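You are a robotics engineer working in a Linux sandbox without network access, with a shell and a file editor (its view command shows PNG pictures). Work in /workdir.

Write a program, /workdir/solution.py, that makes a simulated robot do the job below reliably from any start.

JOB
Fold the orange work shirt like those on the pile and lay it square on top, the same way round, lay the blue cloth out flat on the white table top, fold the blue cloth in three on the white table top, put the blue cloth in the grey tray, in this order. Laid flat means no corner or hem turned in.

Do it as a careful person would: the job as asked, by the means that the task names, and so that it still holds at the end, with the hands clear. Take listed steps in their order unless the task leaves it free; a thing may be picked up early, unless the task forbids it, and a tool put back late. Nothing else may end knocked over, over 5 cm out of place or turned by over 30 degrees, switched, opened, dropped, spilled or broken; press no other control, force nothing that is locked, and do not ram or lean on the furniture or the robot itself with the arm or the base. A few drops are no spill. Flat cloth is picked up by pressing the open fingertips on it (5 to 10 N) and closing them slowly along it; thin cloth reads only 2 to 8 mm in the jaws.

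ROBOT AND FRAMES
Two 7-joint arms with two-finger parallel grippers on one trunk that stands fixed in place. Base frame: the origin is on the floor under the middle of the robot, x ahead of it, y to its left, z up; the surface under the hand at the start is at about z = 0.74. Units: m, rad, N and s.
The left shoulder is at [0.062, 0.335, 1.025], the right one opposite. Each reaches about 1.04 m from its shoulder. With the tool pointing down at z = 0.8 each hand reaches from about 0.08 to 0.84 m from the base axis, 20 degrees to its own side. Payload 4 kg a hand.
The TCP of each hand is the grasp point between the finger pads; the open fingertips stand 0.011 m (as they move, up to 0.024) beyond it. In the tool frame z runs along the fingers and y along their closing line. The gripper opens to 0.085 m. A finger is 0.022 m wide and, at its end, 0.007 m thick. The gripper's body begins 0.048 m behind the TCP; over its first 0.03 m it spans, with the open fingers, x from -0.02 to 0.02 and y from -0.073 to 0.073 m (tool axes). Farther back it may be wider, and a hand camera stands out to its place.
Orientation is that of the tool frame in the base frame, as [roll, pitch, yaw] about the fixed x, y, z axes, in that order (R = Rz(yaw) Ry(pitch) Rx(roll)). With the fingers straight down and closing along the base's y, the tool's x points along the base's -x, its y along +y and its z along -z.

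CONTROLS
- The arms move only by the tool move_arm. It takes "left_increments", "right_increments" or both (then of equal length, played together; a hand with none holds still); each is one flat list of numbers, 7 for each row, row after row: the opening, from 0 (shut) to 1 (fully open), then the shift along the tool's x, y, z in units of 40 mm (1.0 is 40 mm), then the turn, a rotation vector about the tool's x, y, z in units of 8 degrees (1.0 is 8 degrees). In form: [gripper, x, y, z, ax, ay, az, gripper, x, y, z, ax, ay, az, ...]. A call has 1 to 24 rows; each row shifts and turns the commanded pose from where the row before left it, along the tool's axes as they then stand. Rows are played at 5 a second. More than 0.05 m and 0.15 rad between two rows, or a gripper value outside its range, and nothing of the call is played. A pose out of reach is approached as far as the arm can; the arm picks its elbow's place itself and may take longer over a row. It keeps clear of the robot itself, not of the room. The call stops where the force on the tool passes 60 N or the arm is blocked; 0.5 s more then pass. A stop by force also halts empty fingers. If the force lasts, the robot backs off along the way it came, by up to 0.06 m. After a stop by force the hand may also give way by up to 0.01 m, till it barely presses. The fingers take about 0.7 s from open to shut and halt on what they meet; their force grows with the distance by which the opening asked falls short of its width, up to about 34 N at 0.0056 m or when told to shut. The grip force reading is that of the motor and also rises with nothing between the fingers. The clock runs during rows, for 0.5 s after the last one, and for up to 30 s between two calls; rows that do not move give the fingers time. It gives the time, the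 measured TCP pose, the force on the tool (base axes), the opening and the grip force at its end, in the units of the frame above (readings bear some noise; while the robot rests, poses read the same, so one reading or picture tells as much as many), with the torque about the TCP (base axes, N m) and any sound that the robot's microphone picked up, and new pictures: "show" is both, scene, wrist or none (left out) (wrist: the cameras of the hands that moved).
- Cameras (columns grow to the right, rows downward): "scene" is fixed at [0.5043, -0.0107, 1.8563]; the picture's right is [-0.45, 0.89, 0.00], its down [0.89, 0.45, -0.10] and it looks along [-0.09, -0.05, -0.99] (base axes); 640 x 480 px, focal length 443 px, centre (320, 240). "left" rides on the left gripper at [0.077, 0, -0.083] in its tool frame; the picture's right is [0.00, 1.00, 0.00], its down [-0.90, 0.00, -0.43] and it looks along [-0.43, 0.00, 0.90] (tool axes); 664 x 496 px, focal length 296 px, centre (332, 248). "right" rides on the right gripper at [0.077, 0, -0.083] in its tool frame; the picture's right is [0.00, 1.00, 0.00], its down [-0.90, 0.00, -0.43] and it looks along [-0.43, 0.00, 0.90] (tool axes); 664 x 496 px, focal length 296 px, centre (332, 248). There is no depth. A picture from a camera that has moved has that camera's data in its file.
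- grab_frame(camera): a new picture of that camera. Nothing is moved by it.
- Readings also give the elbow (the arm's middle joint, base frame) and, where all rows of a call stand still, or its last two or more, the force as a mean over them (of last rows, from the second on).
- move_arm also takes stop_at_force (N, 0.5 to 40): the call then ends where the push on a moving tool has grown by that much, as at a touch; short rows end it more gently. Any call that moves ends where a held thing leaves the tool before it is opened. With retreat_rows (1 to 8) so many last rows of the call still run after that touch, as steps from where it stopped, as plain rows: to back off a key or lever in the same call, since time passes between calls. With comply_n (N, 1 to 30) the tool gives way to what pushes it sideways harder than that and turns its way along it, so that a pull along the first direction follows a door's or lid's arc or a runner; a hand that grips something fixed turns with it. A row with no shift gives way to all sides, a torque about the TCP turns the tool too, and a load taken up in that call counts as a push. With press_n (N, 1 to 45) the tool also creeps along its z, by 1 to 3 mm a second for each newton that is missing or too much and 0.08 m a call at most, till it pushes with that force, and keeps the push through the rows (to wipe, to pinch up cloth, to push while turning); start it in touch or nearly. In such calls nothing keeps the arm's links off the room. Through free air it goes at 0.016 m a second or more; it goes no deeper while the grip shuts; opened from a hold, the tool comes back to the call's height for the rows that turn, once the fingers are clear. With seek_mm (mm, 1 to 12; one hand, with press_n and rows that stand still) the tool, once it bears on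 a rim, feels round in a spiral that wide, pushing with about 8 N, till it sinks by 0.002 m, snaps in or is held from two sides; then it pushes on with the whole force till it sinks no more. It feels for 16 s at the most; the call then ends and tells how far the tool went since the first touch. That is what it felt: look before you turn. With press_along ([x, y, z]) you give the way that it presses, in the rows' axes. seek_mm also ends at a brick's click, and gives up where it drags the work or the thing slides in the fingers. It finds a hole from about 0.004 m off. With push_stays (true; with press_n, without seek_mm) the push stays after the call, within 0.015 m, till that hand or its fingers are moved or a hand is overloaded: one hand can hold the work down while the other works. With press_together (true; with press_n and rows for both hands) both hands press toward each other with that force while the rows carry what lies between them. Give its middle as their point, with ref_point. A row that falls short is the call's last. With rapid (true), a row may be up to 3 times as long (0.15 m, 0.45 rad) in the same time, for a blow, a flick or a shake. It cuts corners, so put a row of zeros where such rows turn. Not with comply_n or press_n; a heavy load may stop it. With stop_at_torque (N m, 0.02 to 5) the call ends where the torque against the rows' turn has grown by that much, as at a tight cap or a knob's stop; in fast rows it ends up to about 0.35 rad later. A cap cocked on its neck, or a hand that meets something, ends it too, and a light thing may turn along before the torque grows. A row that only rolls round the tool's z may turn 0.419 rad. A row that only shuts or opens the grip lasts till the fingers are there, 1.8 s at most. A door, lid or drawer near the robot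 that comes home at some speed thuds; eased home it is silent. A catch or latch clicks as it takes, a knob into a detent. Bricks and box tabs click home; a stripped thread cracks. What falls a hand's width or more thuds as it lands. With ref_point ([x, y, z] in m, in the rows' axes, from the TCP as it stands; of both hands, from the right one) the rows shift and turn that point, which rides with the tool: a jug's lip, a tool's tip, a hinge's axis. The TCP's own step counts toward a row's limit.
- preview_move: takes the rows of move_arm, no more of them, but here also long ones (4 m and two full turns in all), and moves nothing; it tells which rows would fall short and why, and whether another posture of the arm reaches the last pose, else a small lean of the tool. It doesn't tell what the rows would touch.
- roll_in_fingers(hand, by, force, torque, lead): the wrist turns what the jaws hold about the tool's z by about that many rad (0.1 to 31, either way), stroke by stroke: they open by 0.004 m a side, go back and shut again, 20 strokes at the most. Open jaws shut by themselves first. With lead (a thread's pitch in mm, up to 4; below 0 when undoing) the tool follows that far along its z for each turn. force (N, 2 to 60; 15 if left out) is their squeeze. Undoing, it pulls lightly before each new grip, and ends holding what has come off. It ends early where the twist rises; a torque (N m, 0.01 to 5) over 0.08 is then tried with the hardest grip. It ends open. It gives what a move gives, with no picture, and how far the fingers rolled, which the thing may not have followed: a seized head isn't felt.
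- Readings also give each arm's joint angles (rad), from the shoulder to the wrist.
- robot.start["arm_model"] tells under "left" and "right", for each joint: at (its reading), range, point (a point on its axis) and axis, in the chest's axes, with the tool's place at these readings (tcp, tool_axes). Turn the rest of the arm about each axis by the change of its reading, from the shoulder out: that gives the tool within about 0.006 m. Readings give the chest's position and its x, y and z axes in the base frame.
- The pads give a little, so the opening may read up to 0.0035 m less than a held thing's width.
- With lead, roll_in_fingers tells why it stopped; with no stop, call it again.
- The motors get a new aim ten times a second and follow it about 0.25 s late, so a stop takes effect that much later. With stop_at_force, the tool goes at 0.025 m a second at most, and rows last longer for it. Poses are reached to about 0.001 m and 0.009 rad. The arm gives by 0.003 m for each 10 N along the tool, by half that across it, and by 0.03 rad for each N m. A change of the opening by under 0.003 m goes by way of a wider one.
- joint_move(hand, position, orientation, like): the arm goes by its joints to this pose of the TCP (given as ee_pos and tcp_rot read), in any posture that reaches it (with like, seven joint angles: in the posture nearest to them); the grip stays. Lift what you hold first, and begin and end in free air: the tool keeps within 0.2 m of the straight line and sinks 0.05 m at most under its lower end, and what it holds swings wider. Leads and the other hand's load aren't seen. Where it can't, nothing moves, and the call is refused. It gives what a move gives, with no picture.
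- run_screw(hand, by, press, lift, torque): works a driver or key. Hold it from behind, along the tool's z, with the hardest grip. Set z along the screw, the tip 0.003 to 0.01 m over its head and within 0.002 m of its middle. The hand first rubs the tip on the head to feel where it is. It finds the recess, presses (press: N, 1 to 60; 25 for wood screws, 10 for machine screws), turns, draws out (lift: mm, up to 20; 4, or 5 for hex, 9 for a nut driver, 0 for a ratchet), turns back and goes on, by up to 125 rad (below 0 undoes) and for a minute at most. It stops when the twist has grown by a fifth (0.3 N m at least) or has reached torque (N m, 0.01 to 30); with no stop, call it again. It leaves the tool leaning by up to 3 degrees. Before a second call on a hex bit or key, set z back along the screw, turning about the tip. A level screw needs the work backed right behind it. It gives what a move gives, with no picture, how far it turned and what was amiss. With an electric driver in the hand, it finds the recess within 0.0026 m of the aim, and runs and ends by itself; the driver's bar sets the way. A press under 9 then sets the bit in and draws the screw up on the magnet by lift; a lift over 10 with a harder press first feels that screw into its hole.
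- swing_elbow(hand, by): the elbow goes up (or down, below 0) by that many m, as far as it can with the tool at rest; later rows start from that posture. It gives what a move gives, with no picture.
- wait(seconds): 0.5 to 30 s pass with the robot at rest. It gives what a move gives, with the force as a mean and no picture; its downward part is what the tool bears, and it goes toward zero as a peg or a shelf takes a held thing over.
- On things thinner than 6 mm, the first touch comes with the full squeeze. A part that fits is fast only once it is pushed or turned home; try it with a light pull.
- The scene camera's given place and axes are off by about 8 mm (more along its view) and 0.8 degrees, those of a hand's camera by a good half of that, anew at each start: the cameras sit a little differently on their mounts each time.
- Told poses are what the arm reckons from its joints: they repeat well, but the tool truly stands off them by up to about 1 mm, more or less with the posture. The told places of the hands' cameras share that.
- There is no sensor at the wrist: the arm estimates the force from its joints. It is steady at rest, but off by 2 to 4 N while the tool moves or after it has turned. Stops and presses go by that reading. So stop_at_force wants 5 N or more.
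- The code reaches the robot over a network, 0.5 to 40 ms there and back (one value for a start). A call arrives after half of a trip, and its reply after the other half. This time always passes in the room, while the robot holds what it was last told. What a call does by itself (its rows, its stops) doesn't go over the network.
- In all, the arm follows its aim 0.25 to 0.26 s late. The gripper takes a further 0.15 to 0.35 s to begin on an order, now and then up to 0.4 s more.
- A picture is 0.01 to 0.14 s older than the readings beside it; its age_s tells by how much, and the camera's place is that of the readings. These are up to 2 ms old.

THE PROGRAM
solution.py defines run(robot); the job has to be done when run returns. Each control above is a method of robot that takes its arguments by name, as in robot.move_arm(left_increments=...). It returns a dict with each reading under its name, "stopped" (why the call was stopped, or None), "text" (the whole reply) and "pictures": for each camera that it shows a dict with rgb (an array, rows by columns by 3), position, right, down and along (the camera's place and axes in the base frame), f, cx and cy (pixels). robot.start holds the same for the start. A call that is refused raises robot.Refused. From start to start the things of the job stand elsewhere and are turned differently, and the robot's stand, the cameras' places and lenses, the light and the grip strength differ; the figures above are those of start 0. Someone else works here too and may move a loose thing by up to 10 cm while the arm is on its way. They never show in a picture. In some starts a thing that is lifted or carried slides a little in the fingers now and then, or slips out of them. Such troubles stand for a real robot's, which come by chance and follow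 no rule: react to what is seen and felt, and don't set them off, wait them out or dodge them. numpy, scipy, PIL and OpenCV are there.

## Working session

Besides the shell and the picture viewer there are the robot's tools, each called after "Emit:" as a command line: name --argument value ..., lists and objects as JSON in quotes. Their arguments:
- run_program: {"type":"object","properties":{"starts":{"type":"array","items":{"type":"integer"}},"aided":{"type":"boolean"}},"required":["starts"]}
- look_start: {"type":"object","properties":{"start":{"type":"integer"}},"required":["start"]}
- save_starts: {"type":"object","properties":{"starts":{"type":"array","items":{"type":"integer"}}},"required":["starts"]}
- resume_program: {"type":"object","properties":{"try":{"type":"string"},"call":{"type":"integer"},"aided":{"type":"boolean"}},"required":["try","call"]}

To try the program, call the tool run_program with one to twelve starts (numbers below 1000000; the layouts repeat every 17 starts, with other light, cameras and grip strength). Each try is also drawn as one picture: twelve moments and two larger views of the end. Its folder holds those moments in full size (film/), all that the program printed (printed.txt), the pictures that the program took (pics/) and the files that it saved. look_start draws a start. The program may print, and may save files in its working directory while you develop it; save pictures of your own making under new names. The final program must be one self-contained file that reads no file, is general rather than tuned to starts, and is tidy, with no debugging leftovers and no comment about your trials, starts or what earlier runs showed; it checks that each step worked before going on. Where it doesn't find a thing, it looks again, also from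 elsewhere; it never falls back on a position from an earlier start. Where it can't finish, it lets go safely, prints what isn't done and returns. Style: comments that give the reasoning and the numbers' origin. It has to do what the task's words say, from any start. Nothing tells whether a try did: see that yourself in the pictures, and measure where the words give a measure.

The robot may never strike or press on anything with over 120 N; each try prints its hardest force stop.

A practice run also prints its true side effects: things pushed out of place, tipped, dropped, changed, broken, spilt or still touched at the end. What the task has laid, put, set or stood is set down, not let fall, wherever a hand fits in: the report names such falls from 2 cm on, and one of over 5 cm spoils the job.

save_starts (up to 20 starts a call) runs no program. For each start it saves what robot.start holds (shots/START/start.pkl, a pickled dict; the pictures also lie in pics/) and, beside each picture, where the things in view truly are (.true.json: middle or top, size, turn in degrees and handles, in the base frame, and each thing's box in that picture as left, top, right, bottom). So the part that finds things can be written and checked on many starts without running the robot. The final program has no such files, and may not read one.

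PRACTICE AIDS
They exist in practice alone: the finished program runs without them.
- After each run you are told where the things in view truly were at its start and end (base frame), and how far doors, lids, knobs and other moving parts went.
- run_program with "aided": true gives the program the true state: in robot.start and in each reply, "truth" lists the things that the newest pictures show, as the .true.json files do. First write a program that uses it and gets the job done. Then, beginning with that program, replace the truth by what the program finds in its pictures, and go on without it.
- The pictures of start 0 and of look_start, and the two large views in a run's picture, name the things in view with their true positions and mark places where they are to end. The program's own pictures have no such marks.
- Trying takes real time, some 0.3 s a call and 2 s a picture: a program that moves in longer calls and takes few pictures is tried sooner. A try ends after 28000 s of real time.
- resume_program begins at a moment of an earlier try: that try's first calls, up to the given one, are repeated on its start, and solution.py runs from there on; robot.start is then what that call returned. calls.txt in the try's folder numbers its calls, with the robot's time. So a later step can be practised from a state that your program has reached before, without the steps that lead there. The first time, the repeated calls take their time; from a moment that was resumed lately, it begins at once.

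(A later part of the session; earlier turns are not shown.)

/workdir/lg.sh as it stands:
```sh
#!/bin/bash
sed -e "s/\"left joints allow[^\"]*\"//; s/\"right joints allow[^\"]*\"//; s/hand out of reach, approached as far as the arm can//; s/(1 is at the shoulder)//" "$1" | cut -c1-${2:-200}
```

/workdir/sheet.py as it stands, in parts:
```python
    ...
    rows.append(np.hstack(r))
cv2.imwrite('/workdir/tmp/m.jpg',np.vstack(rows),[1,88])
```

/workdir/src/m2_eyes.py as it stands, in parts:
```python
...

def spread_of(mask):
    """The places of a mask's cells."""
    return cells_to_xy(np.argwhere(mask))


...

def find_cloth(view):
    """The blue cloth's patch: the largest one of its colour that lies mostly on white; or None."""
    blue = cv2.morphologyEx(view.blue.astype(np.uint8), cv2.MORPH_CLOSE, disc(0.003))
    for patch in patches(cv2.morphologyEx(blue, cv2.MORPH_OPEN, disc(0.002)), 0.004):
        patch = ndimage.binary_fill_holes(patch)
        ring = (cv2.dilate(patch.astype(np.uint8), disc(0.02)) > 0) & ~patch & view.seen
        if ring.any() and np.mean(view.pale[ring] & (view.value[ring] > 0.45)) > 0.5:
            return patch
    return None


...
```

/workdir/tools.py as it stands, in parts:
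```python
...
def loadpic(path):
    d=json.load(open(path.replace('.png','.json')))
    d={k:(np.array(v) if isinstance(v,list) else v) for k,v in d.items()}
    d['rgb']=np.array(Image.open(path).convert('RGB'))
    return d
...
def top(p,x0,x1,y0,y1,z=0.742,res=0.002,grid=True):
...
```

```bash
cd /workdir; for s in 0 1; do ./lg.sh runs/011_start$s/log.txt 260; done
```

```text
0 {}
  v01 l SHIRT own[[0.278,-0.101],[0.278,-0.599],[0.827,-0.712],[0.827,0.012]] neck[0.959,-0.35] ext[[0.818,0.022],[0.278,-0.101],[0.278,-0.599],[0.818,-0.722]] top0.747
  v02 r SHIRT own[[0.278,-0.101],[0.278,-0.599],[0.827,-0.712],[0.827,0.012]] neck[0.959,-0.35] ext[[0.818,0.022],[0.278,-0.101],[0.278,-0.599],[0.818,-0.722]] top0.747
[18s c4] survey () -> (P(0.622,-0.354,0.0),P(0.277,-0.791,0.0))
  v03 r SHIRT own[[0.278,-0.101],[0.278,-0.599],[0.827,-0.712],[0.827,0.012]] neck[0.959,-0.35] ext[[0.818,0.022],[0.278,-0.101],[0.278,-0.599],[0.818,-0.722]] top0.747
[21s c6] locate (P(0.622,-0.354,0.0),0.004,0.080,the shirt) -> (P(0.638,-0.350,0.0),.)
  pinch l 0.50 at [0.594, -0.153, 0.749] gap 3.5 3.7s
  pinch r 0.50 at [0.595, -0.551, 0.744] gap 4.0 3.5s
[42s c12] clear_the_front (P(0.638,-0.350,0.0),P(0.277,-0.791,0.0)) -> P(0.677,-0.350,0.0)
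  v04 r SHIRT own[[0.819,-0.113],[0.801,-0.586],[0.824,-0.607],[0.852,-0.103]] neck[0.897,-0.355] ext[[0.861,-0.091],[0.675,-0.106],[0.667,-0.593],[0.889,-0.606]] top0.799 slab[0.437,-0.786]-89.0 slab[0.455,-0.793]-91.0
[46s c14] locate (P(0.277,-0.791,0.0),0.039,0.140,the pile) -> (P(0.286,-0.789,1.4),.)
[56s c17] push_pile (P(0.286,-0.789,1.4),P(0.286,-0.200,0.0)) -> None
  v05 r SHIRT own[[0.819,-0.113],[0.801,-0.586],[0.824,-0.607],[0.852,-0.103]] neck[0.897,-0.355] ext[[0.861,-0.091],[0.674,-0.105],[0.667,-0.593],[0.889,-0.606]] top0.799 slab[0.433,-0.201]-88.0 slab[0.449,-0.203]-90.0
[60s c19] locate (P(0.286,-0.200,0.0),0.039,0.140,the pile) -> (P(0.284,-0.206,1.8),.)
  v06 r SHIRT own[[0.819,-0.113],[0.801,-0.586],[0.824,-0.607],[0.852,-0.103]] neck[0.897,-0.355] ext[[0.861,-0.091],[0.674,-0.105],[0.667,-0.593],[0.889,-0.606]] top0.799 slab[0.433,-0.201]-88.0 slab[0.449,-0.203]-90.0
[60s c20] find_fold_edge (.,P(0.677,-0.350,0.0),P(0.284,-0.206,1.8)) -> (P(0.661,-0.351,-0.4),0.245)
  pinch l 0.55 at [0.676, -0.151, 0.749] gap 4.8 3.5s
  pinch r 0.55 at [0.673, -0.551, 0.745] gap 3.5 3.7s
[82s c26] lay_on_pile (P(0.661,-0.351,-0.4),P(0.284,-0.206,1.8),-0.021) -> None
  v07 r SHIRT own[[0.541,0.021],[0.543,-0.419],[0.484,-0.461],[0.469,0.026]] neck[0.621,-0.209] ext[[0.508,0.068],[0.255,0.013],[0.275,-0.451],[0.531,-0.493]] top0.799 slab[0.433,-0.201]-88.0 slab[0.449,-0.203]-90.0
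[86s c28] locate (P(0.284,-0.206,1.8),0.047,0.140,the shirt) -> (P(0.298,-0.225,2.5),.)
  pinch l 0.70 at [0.294, -0.1, 0.785] gap 3.3 4.7s
  pinch r 0.70 at [0.538, -0.088, 0.785] gap 5.9 9.0s
  pinch l 0.80 at [0.295, -0.102, 0.786] gap 4.4 4.7s
  pinch l 0.80 at [0.295, -0.103, 0.785] gap 5.9 9.9s
[131s c38] fold_side (P(0.298,-0.225,2.5),P(0.284,-0.206,1.8),1,0.126,0.148) -> None
  v08 r SHIRT own[[0.543,-0.142],[0.535,-0.386],[0.452,-0.422],[0.465,-0.186]] neck[0.599,-0.157] ext[[0.579,-0.024],[0.245,-0.057],[0.256,-0.395],[0.5,-0.443]] top0.817 slab[0.433,-0.202]-88.0 slab[0.449,-0.203]-90.0
[135s c40] locate (P(0.284,-0.206,1.8),0.051,0.140,the shirt) -> (P(0.278,-0.149,-1.0),.)
  pinch l 0.70 at [0.274, -0.306, 0.786] gap 6.4 8.4s
  pinch r 0.70 at [0.519, -0.31, 0.786] gap 6.4 8.3s
[164s c46] fold_side (P(0.278,-0.149,-1.0),P(0.284,-0.206,1.8),-1,0.157,0.127) -> None
  v09 r SHIRT own[[0.541,-0.143],[0.557,-0.256],[0.461,-0.187],[0.465,-0.188]] neck[0.601,-0.186] ext[[0.582,-0.052],[0.242,-0.078],[0.268,-0.349],[0.586,-0.343]] top0.822 slab[0.433,-0.202]-88.0 slab[0.449,-0.203]-90.0
[169s c48] locate (P(0.284,-0.206,1.8),0.055,0.140,the shirt) -> (P(0.288,-0.200,2.8),.)
  !c51 ['stopped in row 7 (right hand): the force on the tool passed its limit at 60 N (the readings are from after the stop); the commanded pose is now the measured one'] [0.45  0.42  0.983] [ 0.448 -0.224  0.768]
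  !c52 ['stopped in row 4 (right hand): the held thing left the tool; the commanded pose is now the measured one'] [0.449 0.42  0.983] [ 0.449 -0.224  0.87 ]
[179s c52] find_tray ((.)) -> (P(0.556,0.269,1.0),0.221)
  v10 l CLOTH own[[0.336,0.131,0.742],[0.384,0.055,0.741],[0.389,-0.064,0.741],[0.544,0.033,0.741]] top0.786 open0.43 tray[0.561,0.265]2.0
[183s c54] flat_square (.) -> None
[183s c54] neighbours (.) -> ((C(0.388,-0.058,0.6),C(0.536,0.036,0.8)))
  pinch r 0.45 at [0.405, -0.05, 0.742] gap 5.9 7.9s
  pinch l 0.45 at [0.518, 0.035, 0.743] gap 0.0 3.3s
[201s c58] lay_out (C(0.388,-0.058,0.6),C(0.536,0.036,0.8),P(0.550,-0.050,0.0)) -> None
  v11 r CLOTH own[[0.339,0.135,0.741],[0.384,0.054,0.741],[0.393,-0.061,0.741],[0.549,0.033,0.741]] top0.791 open0.43 tray[0.561,0.265]2.0
  v12 l CLOTH own[[0.339,0.135,0.741],[0.384,0.054,0.741],[0.393,-0.061,0.741],[0.549,0.033,0.741]] top0.791 open0.43
[211s c63] flat_square (.) -> None
[211s c63] neighbours (.) -> ()
  pinch r 0.55 at [0.516, 0.039, 0.743] gap 2.4 8.0s
[233s c68] draw_out (.,P(0.550,-0.050,0.0)) -> None
  v13 r CLOTH own[[0.654,-0.04,0.741],[0.554,0.072,0.741],[0.367,-0.102,0.741],[0.55,-0.257,0.741]] top0.769 open0.79 tray[0.561,0.265]2.0
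[236s c70] flat_square (.) -> None
[236s c70] neighbours (.) -> ((C(0.548,0.072,1.4),C(0.360,-0.098,1.5)))
  pinch r 0.45 at [0.383, -0.095, 0.743] gap 0.0 3.7s
  pinch l 0.45 at [0.542, 0.048, 0.743] gap 5.5 8.0s
[255s c74] lay_out (C(0.548,0.072,1.4),C(0.360,-0.098,1.5),P(0.550,-0.050,0.0)) -> None
  v14 r CLOTH own[[0.658,-0.026,0.741],[0.546,0.081,0.741],[0.361,-0.095,0.741],[0.552,-0.257,0.741]] top0.775 open0.82 tray[0.561,0.265]2.0
[262s c77] flat_square (.) -> None
[262s c77] neighbours (.) -> ((C(0.544,0.083,1.9),C(0.354,-0.093,1.2)))
  pinch r 0.45 at [0.378, -0.087, 0.742] gap 0.0 3.9s
  pinch l 0.45 at [0.54, 0.059, 0.743] gap 2.4 3.7s
[277s c81] lay_out (C(0.544,0.083,1.9),C(0.354,-0.093,1.2),P(0.550,-0.050,0.0)) -> None
  v15 r CLOTH own[[0.662,-0.024,0.741],[0.549,0.08,0.741],[0.355,-0.089,0.741],[0.552,-0.257,0.741]] top0.775 open0.85 tray[0.561,0.265]2.0
[284s c84] flat_square (.) -> None
[284s c84] neighbours (.) -> ((C(0.550,0.087,1.3),C(0.349,-0.089,0.9)),(C(0.349,-0.089,0.9),C(0.541,-0.254,1.7)))
  pinch r 0.45 at [0.374, -0.083, 0.743] gap 1.5 3.1s
  pinch l 0.45 at [0.544, 0.062, 0.743] gap 5.9 8.4s
  !c89 ["stopped in row 5 (left hand): the force on the tool changed by as much as was asked; the commanded pose now lies on the row's line, as far along as the tool got"] [0.722 0.07  1.099] [ 0.725 -0.169  1.1  ]
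[312s c91] lay_out (C(0.550,0.087,1.3),C(0.349,-0.089,0.9),P(0.550,-0.050,0.0)) -> None
real 1968
1 {'NIP': 0.6, 'NIP_IN': 0.02, 'GRIP_TURN': 1.5707963267948966}
  v01 l SHIRT own[[0.278,0.099],[0.278,-0.399],[0.827,-0.512],[0.827,0.212]] neck[0.959,-0.15] ext[[0.818,0.222],[0.278,0.099],[0.278,-0.399],[0.818,-0.522]] top0.747 slab[0.437,-0.586]-89.0 slab[0.455,-0.593]-91.0
  v02 r SHIRT own[[0.278,0.099],[0.278,-0.399],[0.827,-0.512],[0.827,0.212]] neck[0.959,-0.15] ext[[0.818,0.222],[0.278,0.099],[0.278,-0.399],[0.818,-0.522]] top0.747 slab[0.437,-0.586]-89.0 slab[0.455,-0.593]-91.0
[15s c4] survey () -> (P(0.627,-0.163,0.0),P(0.286,-0.583,0.0))
  v03 r SHIRT own[[0.278,0.099],[0.278,-0.399],[0.827,-0.512],[0.827,0.212]] neck[0.959,-0.15] ext[[0.818,0.222],[0.278,0.099],[0.278,-0.399],[0.818,-0.522]] top0.747
[18s c6] locate (P(0.627,-0.163,0.0),0.004,0.080,the shirt) -> (P(0.644,-0.146,0.0),.)
  pinch l 0.50 at [0.603, 0.052, 0.749] gap 8.5 8.0s
  pinch r 0.50 at [0.6, -0.346, 0.744] gap 8.5 7.9s
[49s c12] clear_the_front (P(0.644,-0.146,0.0),P(0.286,-0.583,0.0)) -> P(0.686,-0.230,0.0)
  v04 r SHIRT own[[0.793,-0.013],[0.801,-0.464],[0.827,-0.492],[0.836,0.018]] neck[0.878,-0.227] ext[[0.876,0.011],[0.694,0.011],[0.674,-0.481],[0.89,-0.49]] top0.802 slab[0.437,-0.586]-89.0 slab[0.455,-0.593]-91.0
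[53s c14] locate (P(0.286,-0.583,0.0),0.039,0.140,the pile) -> (P(0.292,-0.588,2.2),.)
  !c17 ['stopped in row 11 (right hand): the force on the tool passed its limit at 60 N (the readings are from after the stop); the commanded pose is now the measured one'] [ 0.686 -0.018  0.775] [ 0.46  -0.452  0.768]
  !c18 ['stopped in row 4 (right hand): the held thing left the tool; the commanded pose is now the measured one'] [ 0.69  -0.019  0.817] [ 0.459 -0.452  0.802]
[64s c18] find_tray ((.)) -> (P(0.574,0.332,90.0),0.249)
  v05 l CLOTH own[[0.337,0.332,0.742],[0.384,0.255,0.741],[0.396,0.134,0.741],[0.492,0.234,0.787]] top0.794 open0.39 tray[0.58,0.33]-90.0
[69s c20] flat_square (.) -> None
[69s c20] neighbours (.) -> ()
  pinch r 0.55 at [0.413, 0.16, 0.742] gap 0.0 8.5s
[86s c24] draw_out (.,P(0.550,-0.053,0.0)) -> None
  v06 r CLOTH own[[0.337,0.332,0.742],[0.384,0.254,0.741],[0.397,0.128,0.741],[0.492,0.234,0.787]] top0.79 open0.41 tray[0.58,0.33]-90.0
  v07 l CLOTH own[[0.337,0.332,0.742],[0.384,0.254,0.741],[0.397,0.128,0.741],[0.492,0.234,0.787]] top0.79 open0.41 tray[0.58,0.33]-90.0
[93s c28] flat_square (.) -> None
[93s c28] neighbours (.) -> ()
  pinch r 0.55 at [0.413, 0.158, 0.743] gap 1.6 7.9s
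  !c32 ['stopped in row 19 (right hand): the held thing left the tool; the commanded pose is now the measured one'] [0.45  0.419 0.983] [ 0.553 -0.233  0.781]
real 438
```

```bash
cd /workdir; for s in 2 3; do ./lg.sh runs/011_start$s/log.txt 260; done
```

```text
2 {'NIP': 0.5, 'NIP_IN': 0.008, 'RIDGE': 0.75}
  v01 l SHIRT own[[0.228,-0.001],[0.228,-0.499],[0.777,-0.612],[0.777,0.112]] neck[0.909,-0.25] ext[[0.768,0.122],[0.228,-0.001],[0.228,-0.499],[0.768,-0.622]] top0.747
  v02 r SHIRT own[[0.228,-0.001],[0.228,-0.499],[0.777,-0.612],[0.777,0.112]] neck[0.909,-0.25] ext[[0.768,0.122],[0.228,-0.001],[0.228,-0.499],[0.768,-0.622]] top0.747
[15s c4] survey () -> (P(0.580,-0.253,0.0),P(0.238,-0.685,0.0))
  v03 r SHIRT own[[0.228,-0.001],[0.228,-0.499],[0.777,-0.612],[0.777,0.112]] neck[0.909,-0.25] ext[[0.768,0.122],[0.228,-0.001],[0.228,-0.499],[0.768,-0.622]] top0.747
[18s c6] locate (P(0.580,-0.253,0.0),0.004,0.080,the shirt) -> (P(0.597,-0.249,0.0),.)
  pinch l 0.50 at [0.554, -0.051, 0.749] gap 4.1 3.4s
  pinch r 0.50 at [0.553, -0.448, 0.744] gap 8.7 7.9s
[42s c12] clear_the_front (P(0.597,-0.249,0.0),P(0.238,-0.685,0.0)) -> P(0.638,-0.249,0.0)
  v04 r SHIRT own[[0.743,-0.028],[0.744,-0.48],[0.78,-0.511],[0.776,-0.029]] neck[0.857,-0.257] ext[[0.848,-0.008],[0.633,-0.005],[0.618,-0.494],[0.84,-0.504]] top0.798 slab[0.387,-0.686]-89.0 slab[0.405,-0.693]-91.0
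[45s c14] locate (P(0.238,-0.685,0.0),0.039,0.140,the pile) -> (P(0.246,-0.689,1.8),.)
[55s c17] push_pile (P(0.246,-0.689,1.8),P(0.246,-0.200,0.0)) -> None
  v05 r SHIRT own[[0.743,-0.028],[0.744,-0.48],[0.78,-0.511],[0.776,-0.029]] neck[0.857,-0.257] ext[[0.848,-0.008],[0.631,-0.004],[0.618,-0.494],[0.84,-0.504]] top0.798 slab[0.38,-0.202]-88.0 slab[0.396,-0.202]-90.0
[59s c19] locate (P(0.246,-0.200,0.0),0.039,0.140,the pile) -> (P(0.238,-0.208,3.0),.)
  v06 r SHIRT own[[0.743,-0.028],[0.744,-0.48],[0.78,-0.511],[0.776,-0.029]] neck[0.857,-0.257] ext[[0.848,-0.008],[0.631,-0.004],[0.618,-0.494],[0.84,-0.504]] top0.798 slab[0.38,-0.202]-88.0 slab[0.396,-0.202]-90.0
[59s c20] find_fold_edge (.,P(0.638,-0.249,0.0),P(0.238,-0.208,3.0)) -> (P(0.621,-0.245,-0.9),0.242)
  pinch l 0.55 at [0.642, -0.046, 0.75] gap 7.5 7.9s
  pinch r 0.55 at [0.633, -0.443, 0.746] gap 4.1 3.9s
[87s c26] lay_on_pile (P(0.621,-0.245,-0.9),P(0.238,-0.208,3.0),-0.021) -> None
  v07 r SHIRT own[[0.509,0.002],[0.491,-0.427],[0.436,-0.459],[0.384,0.012]] neck[0.56,-0.22] ext[[0.509,0.002],[0.201,-0.007],[0.225,-0.458],[0.478,-0.499]] top0.795 slab[0.38,-0.202]-88.0
[92s c28] locate (P(0.238,-0.208,3.0),0.047,0.140,the shirt) -> (P(0.248,-0.234,3.3),.)
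  pinch l 0.75 at [0.243, -0.112, 0.786] gap 4.9 5.5s
  pinch r 0.75 at [0.486, -0.094, 0.786] gap 6.4 9.1s
  pinch l 0.85 at [0.244, -0.112, 0.786] gap 6.7 9.1s
[131s c36] fold_side (P(0.248,-0.234,3.3),P(0.238,-0.208,3.0),1,0.126,0.148) -> None
  v08 r SHIRT own[[0.501,-0.139],[0.494,-0.404],[0.423,-0.432],[0.414,-0.225]] neck[0.544,-0.144] ext[[0.519,-0.023],[0.197,-0.058],[0.216,-0.407],[0.463,-0.446]] top0.819 slab[0.38,-0.202]-88.0
[135s c38] locate (P(0.238,-0.208,3.0),0.051,0.140,the shirt) -> (P(0.237,-0.157,1.9),.)
  pinch l 0.75 at [0.243, -0.314, 0.787] gap 6.1 9.5s
  pinch r 0.75 at [0.487, -0.305, 0.787] gap 6.7 9.1s
[167s c44] fold_side (P(0.237,-0.157,1.9),P(0.238,-0.208,3.0),-1,0.157,0.127) -> None
  v09 r SHIRT own[[0.501,-0.139],[0.487,-0.232],[0.409,-0.188],[0.417,-0.227]] neck[0.542,-0.181] ext[[0.511,-0.037],[0.196,-0.084],[0.219,-0.347],[0.537,-0.338]] top0.824 slab[0.38,-0.203]-87.0
[172s c46] locate (P(0.238,-0.208,3.0),0.055,0.140,the shirt) -> (P(0.244,-0.201,3.3),.)
[187s c49] push_pile (P(0.238,-0.208,3.0),P(0.246,-0.689,1.8)) -> None
  v10 r SHIRT own[[0.484,-0.666],[0.437,-0.749],[0.38,-0.68],[0.373,-0.72]] neck[0.507,-0.72] ext[[0.216,-0.51],[0.146,-0.763],[0.448,-0.866],[0.528,-0.57]] top0.824 slab[0.35,-0.677]-108.0 slab[0.371,-0.643]-111.0
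[191s c51] locate (P(0.246,-0.689,1.8),0.055,0.140,the shirt) -> (P(0.220,-0.637,-16.5),.)
[191s c51] find_tray ((.)) -> (P(0.597,0.440,5.0),0.143)
  v11 l CLOTH own[[0.287,0.232,0.742],[0.334,0.155,0.741],[0.345,0.034,0.741],[0.502,0.137,0.741]] top0.794 open0.43
[194s c53] flat_square (.) -> None
[194s c53] neighbours (.) -> ((C(0.349,0.032,1.4),C(0.503,0.134,1.0)))
  pinch r 0.50 at [0.367, 0.044, 0.743] gap 1.2 7.9s
  pinch l 0.50 at [0.485, 0.131, 0.742] gap 0.0 8.0s
[218s c57] lay_out (C(0.349,0.032,1.4),C(0.503,0.134,1.0),P(0.550,-0.050,0.0)) -> None
  v12 r CLOTH own[[0.301,0.245,0.742],[0.332,0.149,0.741],[0.345,0.03,0.741],[0.513,0.128,0.741]] top0.793 open0.45 tray[0.591,0.444]-172.0
  v13 l CLOTH own[[0.301,0.245,0.742],[0.332,0.149,0.741],[0.345,0.03,0.741],[0.513,0.128,0.741]] top0.793 open0.45
[228s c62] flat_square (.) -> None
[228s c62] neighbours (.) -> ((C(0.348,0.028,1.4),C(0.515,0.125,1.0)),(C(0.515,0.125,1.0),C(0.307,0.244,1.7)))
  pinch r 0.50 at [0.368, 0.037, 0.743] gap 2.9 7.3s
  pinch l 0.50 at [0.496, 0.117, 0.743] gap 2.3 3.3s
  !c67 ["stopped in row 3 (right hand): the force on the tool changed by as much as was asked; the commanded pose now lies on the row's line, as far along as the tool got"] [0.366 0.052 1.099] [ 0.375 -0.154  1.104]
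[256s c69] lay_out (C(0.348,0.028,1.4),C(0.515,0.125,1.0),P(0.550,-0.050,0.0)) -> None
  v14 r CLOTH own[[0.448,0.084,0.741],[0.473,-0.161,0.741],[0.69,-0.17,0.741],[0.699,0.073,0.741]] top0.753 open0.91 tray[0.591,0.444]-172.0
[260s c71] flat_square (.) -> None
[260s c71] neighbours (.) -> ()
  pinch r 0.55 at [0.469, 0.066, 0.743] gap 2.3 7.9s
[281s c77] draw_out (.,P(0.550,-0.050,0.0)) -> None
  v15 r CLOTH own[[0.566,-0.246,0.741],[0.432,-0.169,0.741],[0.661,-0.142,0.741],[0.486,-0.036,0.741]] top0.776 open0.44 tray[0.591,0.444]-172.0
[288s c80] flat_square (.) -> None
[288s c80] neighbours (.) -> ((C(0.673,-0.136,1.2),C(0.484,-0.038,1.5)))
  pinch r 0.50 at [0.66, -0.12, 0.743] gap 11.3 3.1s
  pinch l 0.50 at [0.505, -0.049, 0.742] gap 2.3 3.6s
  !c85 ["stopped in row 3 (right hand): the force on the tool changed by as much as was asked; the commanded pose now lies on the row's line, as far along as the tool got"] [0.369 0.059 1.1  ] [ 0.37  -0.159  1.1  ]
[310s c87] lay_out (C(0.673,-0.136,1.2),C(0.484,-0.038,1.5),P(0.550,-0.050,0.0)) -> None
  v16 r CLOTH own[[0.461,0.069,0.741],[0.51,-0.175,0.741],[0.683,-0.169,0.741],[0.704,0.076,0.741]] top0.757 open0.86 tray[0.591,0.444]-172.0
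[314s c89] flat_square (.) -> None
[314s c89] neighbours (.) -> ((C(0.705,-0.172,1.1),C(0.701,0.083,2.1)),(C(0.701,0.083,2.1),C(0.460,0.067,1.7)))
  pinch r 0.50 at [0.697, -0.153, 0.744] gap 7.5 7.9s
  pinch l 0.50 at [0.694, 0.062, 0.742] gap 2.0 3.7s
  !c93 ['stopped in row 3 (right hand): the held thing left the tool; the commanded pose is now the measured one'] [0.695 0.063 0.813] [ 0.7   -0.151  0.824]
real 1939
3 {'NIP': 0.35, 'NIP_IN': 0.008}
  v01 l SHIRT own[[0.278,-0.051],[0.278,-0.549],[0.827,-0.662],[0.827,0.062]] neck[0.959,-0.3] ext[[0.818,0.072],[0.278,-0.051],[0.278,-0.549],[0.818,-0.672]] top0.747
  v02 r SHIRT own[[0.278,-0.051],[0.278,-0.549],[0.827,-0.662],[0.827,0.062]] neck[0.959,-0.3] ext[[0.818,0.072],[0.278,-0.051],[0.278,-0.549],[0.818,-0.672]] top0.747
[15s c4] survey () -> (P(0.619,-0.313,0.0),P(0.283,-0.745,0.0))
  v03 r SHIRT own[[0.278,-0.051],[0.278,-0.549],[0.827,-0.662],[0.827,0.062]] neck[0.959,-0.3] ext[[0.818,0.072],[0.278,-0.051],[0.278,-0.549],[0.818,-0.672]] top0.747
[18s c6] locate (P(0.619,-0.313,0.0),0.004,0.080,the shirt) -> (P(0.643,-0.303,0.0),.)
  pinch l 0.50 at [0.598, -0.108, 0.749] gap 2.9 8.2s
  pinch r 0.50 at [0.597, -0.505, 0.743] gap 4.0 3.5s
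[42s c12] clear_the_front (P(0.643,-0.303,0.0),P(0.283,-0.745,0.0)) -> P(0.683,-0.303,0.0)
  v04 r SHIRT own[[0.796,-0.066],[0.796,-0.537],[0.826,-0.566],[0.831,-0.052]] neck[0.902,-0.307] ext[[0.885,-0.059],[0.687,-0.06],[0.676,-0.543],[0.892,-0.554]] top0.796 slab[0.437,-0.736]-89.0 slab[0.455,-0.743]-91.0
[47s c14] locate (P(0.283,-0.745,0.0),0.039,0.140,the pile) -> (P(0.292,-0.743,1.5),.)
  !c17 ['stopped in row 16 (right hand): the force on the tool passed its limit at 60 N (the readings are from after the stop); the commanded pose is now the measured one'] [ 0.684 -0.091  0.775] [ 0.458 -0.427  0.766]
  !c18 ['stopped in row 4 (right hand): the held thing left the tool; the commanded pose is now the measured one'] [ 0.684 -0.092  0.808] [ 0.458 -0.428  0.801]
[58s c18] find_tray ((.)) -> (P(0.718,0.323,138.0),0.176)
  v05 l CLOTH own[[0.337,0.182,0.742],[0.384,0.105,0.741],[0.396,-0.016,0.741],[0.552,0.087,0.741]] top0.794 open0.43
[63s c20] flat_square (.) -> None
[63s c20] neighbours (.) -> ((C(0.398,-0.009,1.3),C(0.552,0.095,0.8)))
  pinch r 0.35 at [0.416, 0.001, 0.742] gap 1.5 3.3s
  pinch l 0.35 at [0.536, 0.088, 0.743] gap 0.0 8.2s
[82s c24] lay_out (C(0.398,-0.009,1.3),C(0.552,0.095,0.8),P(0.550,-0.064,0.0)) -> None
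  v06 r CLOTH own[[0.357,0.2,0.745],[0.385,0.102,0.741],[0.389,-0.011,0.741],[0.568,0.079,0.741]] top0.792 open0.46 tray[0.714,0.315]138.0
  v07 l CLOTH own[[0.357,0.2,0.745],[0.385,0.102,0.741],[0.389,-0.011,0.741],[0.568,0.079,0.741]] top0.792 open0.46
[93s c29] flat_square (.) -> None
[93s c29] neighbours (.) -> ((C(0.567,0.085,0.5),C(0.359,0.209,1.2)))
  pinch r 0.35 at [0.551, 0.099, 0.742] gap 0.0 3.5s
  pinch l 0.35 at [0.383, 0.204, 0.745] gap 5.5 3.7s
[108s c33] lay_out (C(0.567,0.085,0.5),C(0.359,0.209,1.2),P(0.550,-0.064,0.0)) -> None
  v08 r CLOTH own[[0.361,0.204,0.752],[0.385,0.103,0.741],[0.388,-0.011,0.741],[0.576,0.085,0.741]] top0.792 open0.48 tray[0.714,0.315]138.0
  v09 l CLOTH own[[0.361,0.204,0.752],[0.385,0.103,0.741],[0.388,-0.011,0.741],[0.576,0.085,0.741]] top0.792 open0.48
[117s c38] flat_square (.) -> None
[117s c38] neighbours (.) -> ((C(0.578,0.092,0.9),C(0.363,0.212,0.8)))
  pinch r 0.35 at [0.557, 0.103, 0.742] gap 0.0 7.8s
  pinch l 0.35 at [0.384, 0.208, 0.743] gap 8.4 7.9s
[141s c42] lay_out (C(0.578,0.092,0.9),C(0.363,0.212,0.8),P(0.550,-0.064,0.0)) -> None
  v10 r CLOTH own[[0.362,0.212,0.752],[0.385,0.103,0.741],[0.388,-0.011,0.741],[0.587,0.095,0.741]] top0.792 open0.52 tray[0.714,0.315]138.0
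  v11 l CLOTH own[[0.362,0.212,0.752],[0.385,0.103,0.741],[0.388,-0.011,0.741],[0.587,0.095,0.741]] top0.792 open0.52
[151s c47] flat_square (.) -> None
[151s c47] neighbours (.) -> ((C(0.590,0.102,1.2),C(0.362,0.225,2.0)),(C(0.362,0.225,2.0),C(0.368,0.067,1.8)))
  pinch r 0.35 at [0.572, 0.111, 0.742] gap 0.0 3.9s
  pinch l 0.35 at [0.384, 0.22, 0.743] gap 1.5 2.8s
[165s c51] lay_out (C(0.590,0.102,1.2),C(0.362,0.225,2.0),P(0.550,-0.064,0.0)) -> None
  v12 r CLOTH own[[0.365,0.218,0.751],[0.385,0.104,0.741],[0.388,-0.012,0.741],[0.59,0.099,0.741]] top0.792 open0.54 tray[0.714,0.315]138.0
  v13 l CLOTH own[[0.365,0.218,0.751],[0.385,0.104,0.741],[0.388,-0.012,0.741],[0.59,0.099,0.741]] top0.792 open0.54
[175s c56] flat_square (.) -> None
[175s c56] neighbours (.) -> ((C(0.592,0.106,1.1),C(0.366,0.231,1.7)),(C(0.366,0.231,1.7),C(0.368,0.068,1.8)))
  pinch r 0.35 at [0.572, 0.116, 0.742] gap 0.0 4.2s
  pinch l 0.35 at [0.389, 0.224, 0.743] gap 2.0 2.5s
[189s c60] lay_out (C(0.592,0.106,1.1),C(0.366,0.231,1.7),P(0.550,-0.064,0.0)) -> None
real 566
```

```bash
cd /workdir; grep -n -A22 "def push" src/e7.py; sed -n 14,20p runs/011_start1/calls.txt | cut -c1-600; grep -n -i push runs/009_start*/log.txt | cut -c1-220
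```

```text
14 53.0 s grab_frame
15 56.9 s move_arm
16 59.0 s move_arm
17 61.6 s move_arm
18 63.6 s move_arm
19 69.2 s move_arm
20 69.2 s grab_frame
runs/009_start0/log.txt:8:[53.7] pushed |l [0.446, 0.304, 1.022] o33.7 g0.1 |r [0.443, -0.36, 0.755] o84.7 g0.5
runs/009_start0/log.txt:9:pushed [[0.434, -0.205, 0.769], -87.0, 0, [0.76, 0.779]]
runs/009_start0/log.txt:10:pushed [[0.449, -0.205, 0.749], -89.0, 0, [0.736, 0.762]]
runs/009_start13/log.txt:8:[50.9] pushed |l [0.446, 0.306, 1.021] o34.6 g0.0 |r [0.395, -0.362, 0.756] o85.3 g0.5
runs/009_start13/log.txt:9:pushed [[0.382, -0.207, 0.769], -88.0, 0, [0.76, 0.779]]
runs/009_start13/log.txt:10:pushed [[0.399, -0.207, 0.749], -90.0, 0, [0.736, 0.762]]
runs/009_start15/log.txt:8:[50.5] pushed |l [0.448, 0.304, 1.025] o33.9 g0.1 |r [0.498, -0.362, 0.758] o85.1 g0.1
runs/009_start15/log.txt:9:pushed [[0.483, -0.206, 0.769], -88.0, 0, [0.76, 0.779]]
runs/009_start15/log.txt:10:pushed [[0.5, -0.207, 0.749], -90.0, 0, [0.736, 0.762]]
runs/009_start2/log.txt:8:[55.3] pushed |l [0.445, 0.303, 1.023] o34.5 g0.1 |r [0.396, -0.359, 0.757] o85.3 g0.4
runs/009_start2/log.txt:9:pushed [[0.382, -0.205, 0.769], -88.0, 0, [0.76, 0.779]]
runs/009_start2/log.txt:10:pushed [[0.398, -0.205, 0.749], -89.0, 0, [0.736, 0.762]]
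```

View /workdir/runs/011_start1/film.png

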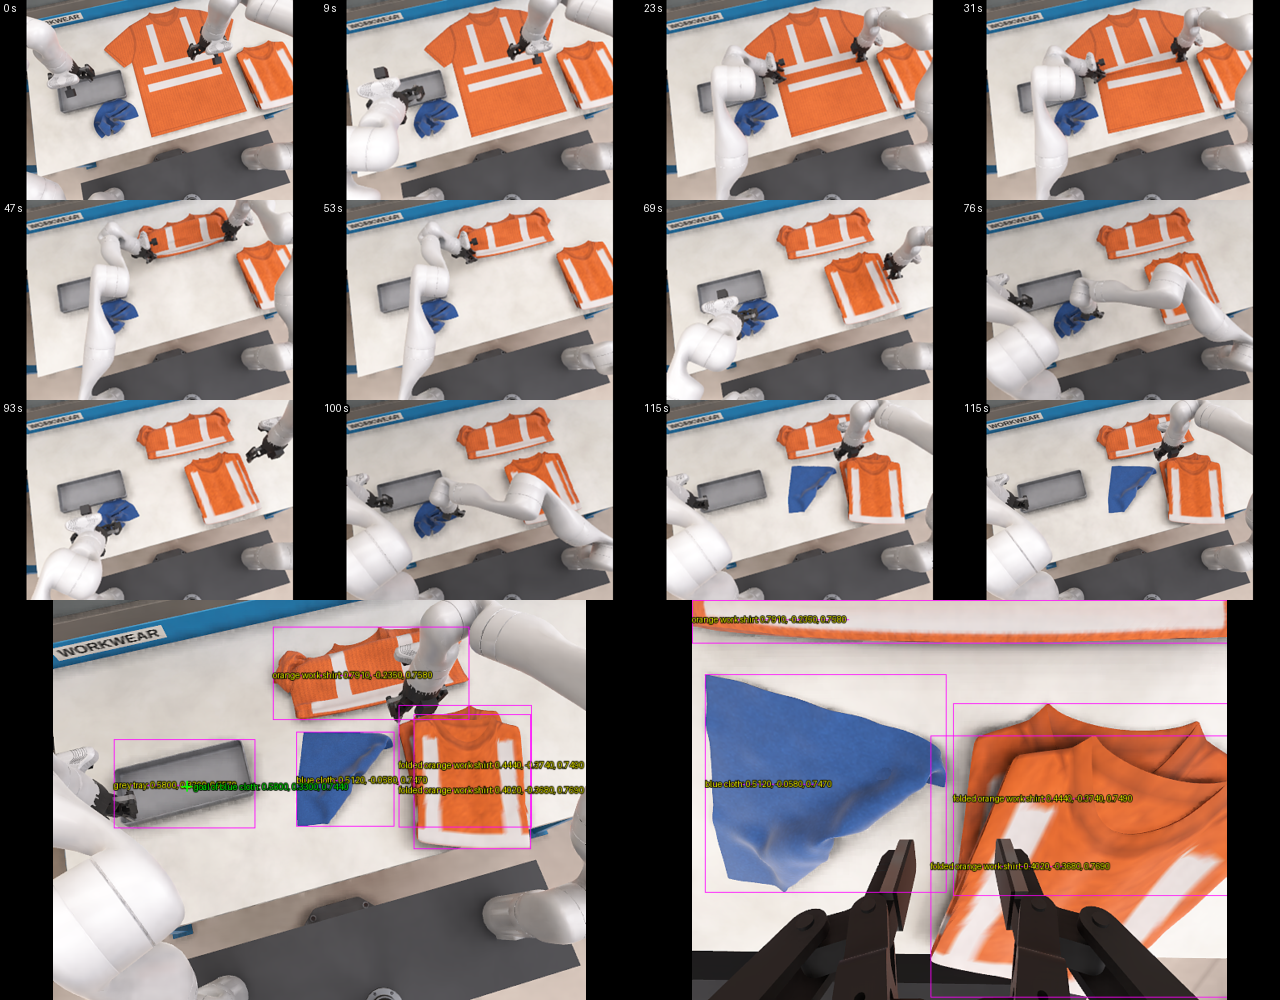

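```bash
cd /workdir; grep -n -i -B2 -A12 "push" src/e7.py | sed -n 1,70p | cut -c1-220; cat runs/011_start1/printed.txt | head; ls runs/011_start1/pics runs/011_start1/film
```

```text
Not done: stopped in row 11 (right hand): the force on the tool passed its limit at 60 N (the readings are from after the stop); the commanded pose is now the measured one
Not done: stopped in row 19 (right hand): the held thing left the tool; the commanded pose is now the measured one
runs/011_start1/film:
00_0s.png
01_9s.png
02_23s.png
03_31s.png
04_47s.png
05_53s.png
06_69s.png
07_76s.png
08_93s.png
09_100s.png
10_115s.png
11_115s.png

runs/011_start1/pics:
000_left.json
000_left.png
000_right.json
000_right.png
000_scene.json
000_scene.png
005_left.json
005_left.png
006_right.json
006_right.png
008_right.json
008_right.png
021_right.json
021_right.png
029_left.json
029_left.png
037_right.json
037_right.png
040_left.json
040_left.png
```

```bash
cd /workdir; grep -n -i "push\|slide" src/e7.py src/e6.py src/base.py | head -20; sed -n 1,200p src/e7.py | cut -c1-200 | head -60
```

```text
src/e6.py:55:    b.go({R_: [P(py - 0.18, 0.006), P(py - 0.15, 0.006), P(yc - 0.007 - 0.143 - 0.011, 0.006)]}, step=0.03, show='wrist'); b.say('pushed')
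src/e6.py:57:    look(b, R_, (px + 0.03, yc), show='wrist'); pile_truth(b, 'pushed'); snap(b, 'pushed')
Z = TABLE; Y = V(0, 1, 0); X = V(1, 0, 0); H = np.pi / 2
def run(robot):
    b = Bot(robot)
    t0 = time.time()
    zp = 0.78
    R = tool(0)
    b.go({R_: [pose(V(0.58, -0.2, 0.9), R, 0.5)]})
    b.go({L: [pose(V(0.35, 0.1, 0.86), R, 0.5), pose(V(0.35, -0.12, 0.86), R, 0.5)]})
    tests = [(7, .5, 4, -0.12), (12, .5, 4, -0.2), (18, .5, 4, -0.28), (10, .5, 10, -0.14), (10, .8, 6, -0.22), (25, .5, 4, -0.29), (14, .7, 8, -0.12), (5, .5, 8, -0.2), (18, .35, 4, -0.27)]
    for press, op, rows, y in tests:
        spots = {L: V(0.335, y, zp), R_: V(0.545, y, zp)}
        b.go({h: [pose(p + UP * 0.05, R, op), pose(p + UP * 0.008, R, op)] for h, p in spots.items()})
        t = b.now['time']
        gs = [op] * 3 + list(np.linspace(op, 0, rows + 1)[1:])
        try:
            b.play({h: [(b.pos(h), b.rot(h), g) for g in gs] for h in spots}, press_n=press)
        except robot.Refused as e:
            log('refused', e); break
        b.say(f'{press} {op} {rows} dt {b.now["time"]-t:.1f} {b.force(L)} {b.force(R_)}')
        b.go({h: [pose(p + UP * 0.03, R, 0)] for h, p in spots.items()})
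        b.say('   up')
        b.go({h: [pose(p + UP * 0.008, R, 0), pose(p + UP * 0.006, R, op), pose(p + UP * 0.006, R, op)] for h, p in spots.items()})
        b.go({h: [pose(p + UP * 0.05, R, op)] for h, p in spots.items()})
    log('real', time.time() - t0)
```

```bash
cd /workdir; sed -n 44,58p src/e6.py | cut -c1-240; sed -n '/push back\|back/p' src/e6.py | cut -c1-240; grep -n -A12 "^def pose\|^def tool" src/base.py | cut -c1-200; cat kin.py | head -70
```

```text
    x = hx + 0.325
    pinch(b, {L: (V(x, cy + 0.2, Z), RL), R_: (V(x, cy - 0.2, Z), RR)}, opening=0.5)
    yp = min(cy, -0.23); xp = hx + 0.40
    seq([(x + 0.08, cy, 0.2), (hx + 0.56, yp, 0.33)], show='scene')
    seq([(hx + 0.56, yp, 0.17), (xp + 0.03, yp, 0.035), (xp, yp, 0.015)])
    b.still({L: [0.4], R_: [0.4]})
    look(b, R_, (xp + 0.05, yp - 0.05), other=park, show='none'); snap(b, 'parked')
    px, py = hx + 0.168, cy - 0.443
    yc = -0.2
    P = lambda y, z, lean=0.0: at(R_, V(px, y, Z + z - 0.012), -H, lean, -H, 1.0, level=True)
    b.go({R_: [P(py - 0.18, 0.14), P(py - 0.18, 0.02)]}); b.say('behind')
    b.go({R_: [P(py - 0.18, 0.006), P(py - 0.15, 0.006), P(yc - 0.007 - 0.143 - 0.011, 0.006)]}, step=0.03, show='wrist'); b.say('pushed')
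    b.go({R_: [P(yc - 0.18, 0.01)]})
    look(b, R_, (px + 0.03, yc), show='wrist'); pile_truth(b, 'pushed'); snap(b, 'pushed')
    pinch(b, {L: (V(xp + 0.005, yp + 0.2, Z), RL), R_: (V(xp + 0.005, yp - 0.2, Z), RR)}, opening=0.6, show='wrist')
    b.go({R_: [P(yc + 0.175, 0.008, 0.45), P(py + 0.15, 0.008, 0.45)]}, step=0.03, show='wrist'); b.say('back')
    look(b, R_, (px, py), show='wrist'); shirt_truth(b, 'back'); pile_truth(b, 'back'); snap(b, 'back')
16:def tool(yaw=0.0, lean=0.0, toward=0.0):
17-    """Fingers down, turned by yaw; then leant by `lean` so that the fingertips point toward the heading `toward`."""
18-    axis = np.array([np.sin(toward), -np.cos(toward), 0.0])
19-    return Rot.from_rotvec(axis * lean).as_matrix() @ Rot.from_euler('z', yaw).as_matrix() @ DOWN
20-
21-class Bot:
22-    def __init__(self, robot):
23-        self.robot = robot
24-        self.now = dict(robot.start)
25-        self.grip = {h: min(1.0, self.now[h + '_opening'] / 0.085) for h in HANDS}
26-    def pos(self, h):
27-        return np.array(self.now[h + '_ee_pos'], float)
28-    def rot(self, h):
--
125:def pose(tip, R, grip=None):
126-    return np.asarray(tip, float) - TIP * R[:, 2], R, grip
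127-
128-def home(b):
129-    for h, y in ((L, 0.33), (R_, -0.45)):
130-        p, R, _ = pose(V(0.5, y, 1.0), tool(0, 0.3, 0))
131-        r = b.robot.joint_move(hand=h, position=[float(v) for v in p], orientation=[float(v) for v in Rot.from_matrix(R).as_euler('xyz')], like=[0, 0.5, 0, 1.3, 0, 1.2, 0])
132-        b.now.update(r)
133-    b.say('home')
134-
135-def pinch(b, spots, opening=0.5, press=7, rows=4, show='none', over=0.09):
136-    """spots: hand -> (tip xyz, R)"""
137-    ways = {}
import numpy as np, pickle
from scipy.spatial.transform import Rotation as Rot
S=pickle.load(open('/workdir/shots/0/start.pkl','rb'))
M=S['arm_model']; CH=np.array([0,0,1.0248])
def fk(h,q):
    m=M[h]; R=np.eye(3); t=np.zeros(3); pts=[]; axs=[]
    for a,p,x,qi in zip(m['at'],m['point'],m['axis'],q):
        p=np.array(p);x=np.array(x)/np.linalg.norm(x)
        pts.append(R@p+t+CH); axs.append(R@x)
        Ri=Rot.from_rotvec(x*(qi-a)).as_matrix()
        t=t+R@(p-Ri@p); R=R@Ri
    return R@np.array(m['tcp'])+t+CH, R@np.array(m['tool_axes']).T, np.array(pts), np.array(axs)
```

```bash
cd /workdir; cat > views.py <<'E'
# views.py cols half res file[:x:y] ... : rectified crops round the blue cloth (or round x,y)
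import sys,numpy as np,cv2
from tools import *
g={}; exec(open('/workdir/src/m1_arms.py').read()+open('/workdir/src/m2_eyes.py').read(),g)
cols=int(sys.argv[1]); half=float(sys.argv[2]); res=float(sys.argv[3]); ims=[]
for a in sys.argv[4:]:
    p=a.split(':'); r,s,v=p[0].split('/'); f=f'/workdir/runs/{r}_start{s}/{v}.png'; n=int(round(2*half/res))
    try: pic=loadpic(f)
    except Exception: ims.append(np.zeros((n,n,3),'u1')); continue
    if len(p)>2: c=np.array([float(p[1]),float(p[2])])
    else:
        m=g['find_cloth'](g['View'](pic)); cells=g['spread_of'](m) if m is not None else np.array([[.5,0]]); c=(cells.min(0)+cells.max(0))/2
    c=np.round(c,2)
    im=top(pic,c[0]-half,c[0]+half,c[1]-half,c[1]+half,z=float(p[3]) if len(p)>3 else 0.742,res=res); im=cv2.resize(im,(n,n))
    cv2.putText(im,p[0],(30,28),0,0.45,(0,0,255),1); ims.append(im)
while len(ims)%cols: ims.append(np.zeros_like(ims[0]))
cv2.imwrite('/workdir/tmp/m.jpg',np.vstack([np.hstack(ims[i:i+cols]) for i in range(0,len(ims),cols)]),[1,88])
E
python views.py 4 0.2 0.001 011/0/v10 011/0/v12 011/0/v13 011/0/v15 011/2/v13 011/2/v14 011/2/v15 011/2/v16 011/3/v05 011/3/v07 011/3/v13 011/1/v05
```

```text
(no output)
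```

View /workdir/tmp/m.jpg

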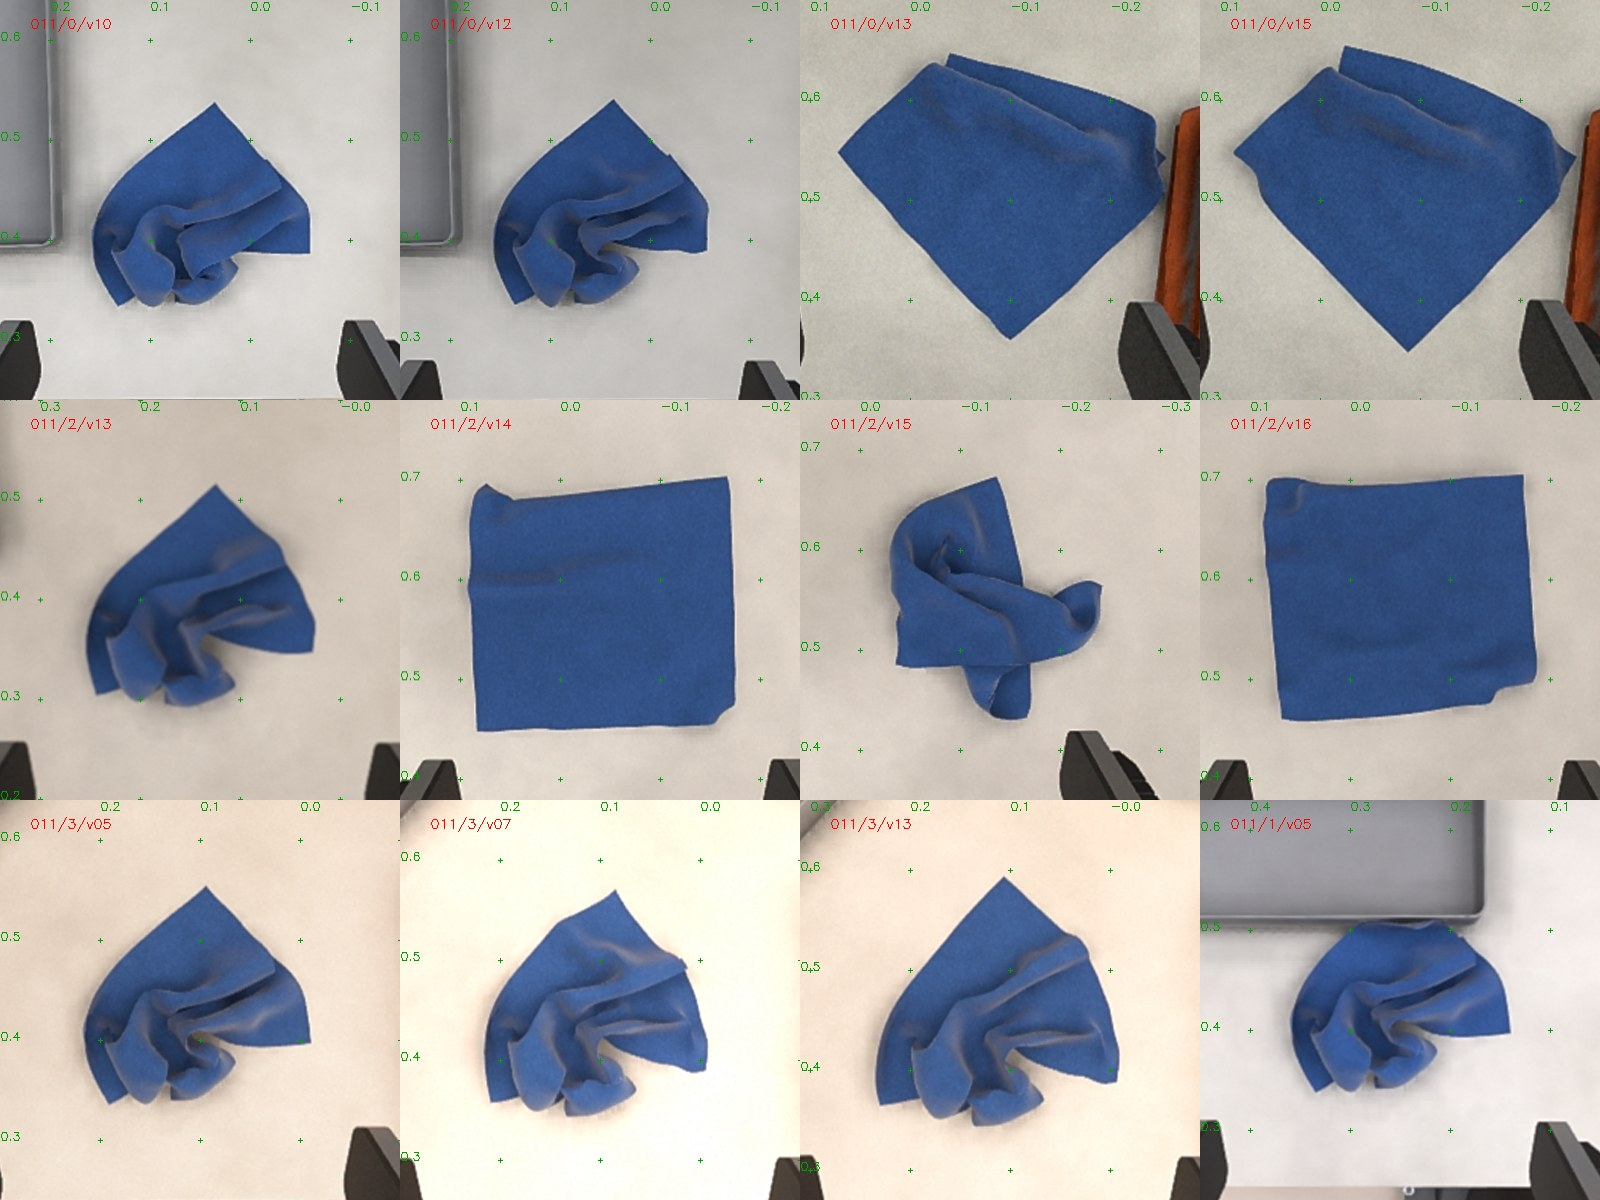

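```bash
cd /workdir; python views.py 4 0.26 0.0012 011/0/v05:0.44:-0.2:0.779 011/0/v07:0.44:-0.2:0.787 011/0/v08:0.44:-0.2:0.79 011/0/v09:0.44:-0.2:0.795 011/2/v05:0.39:-0.2:0.779 011/2/v07:0.39:-0.2:0.787 011/2/v08:0.39:-0.2:0.79 011/2/v09:0.39:-0.2:0.795
```

```text
(no output)
```

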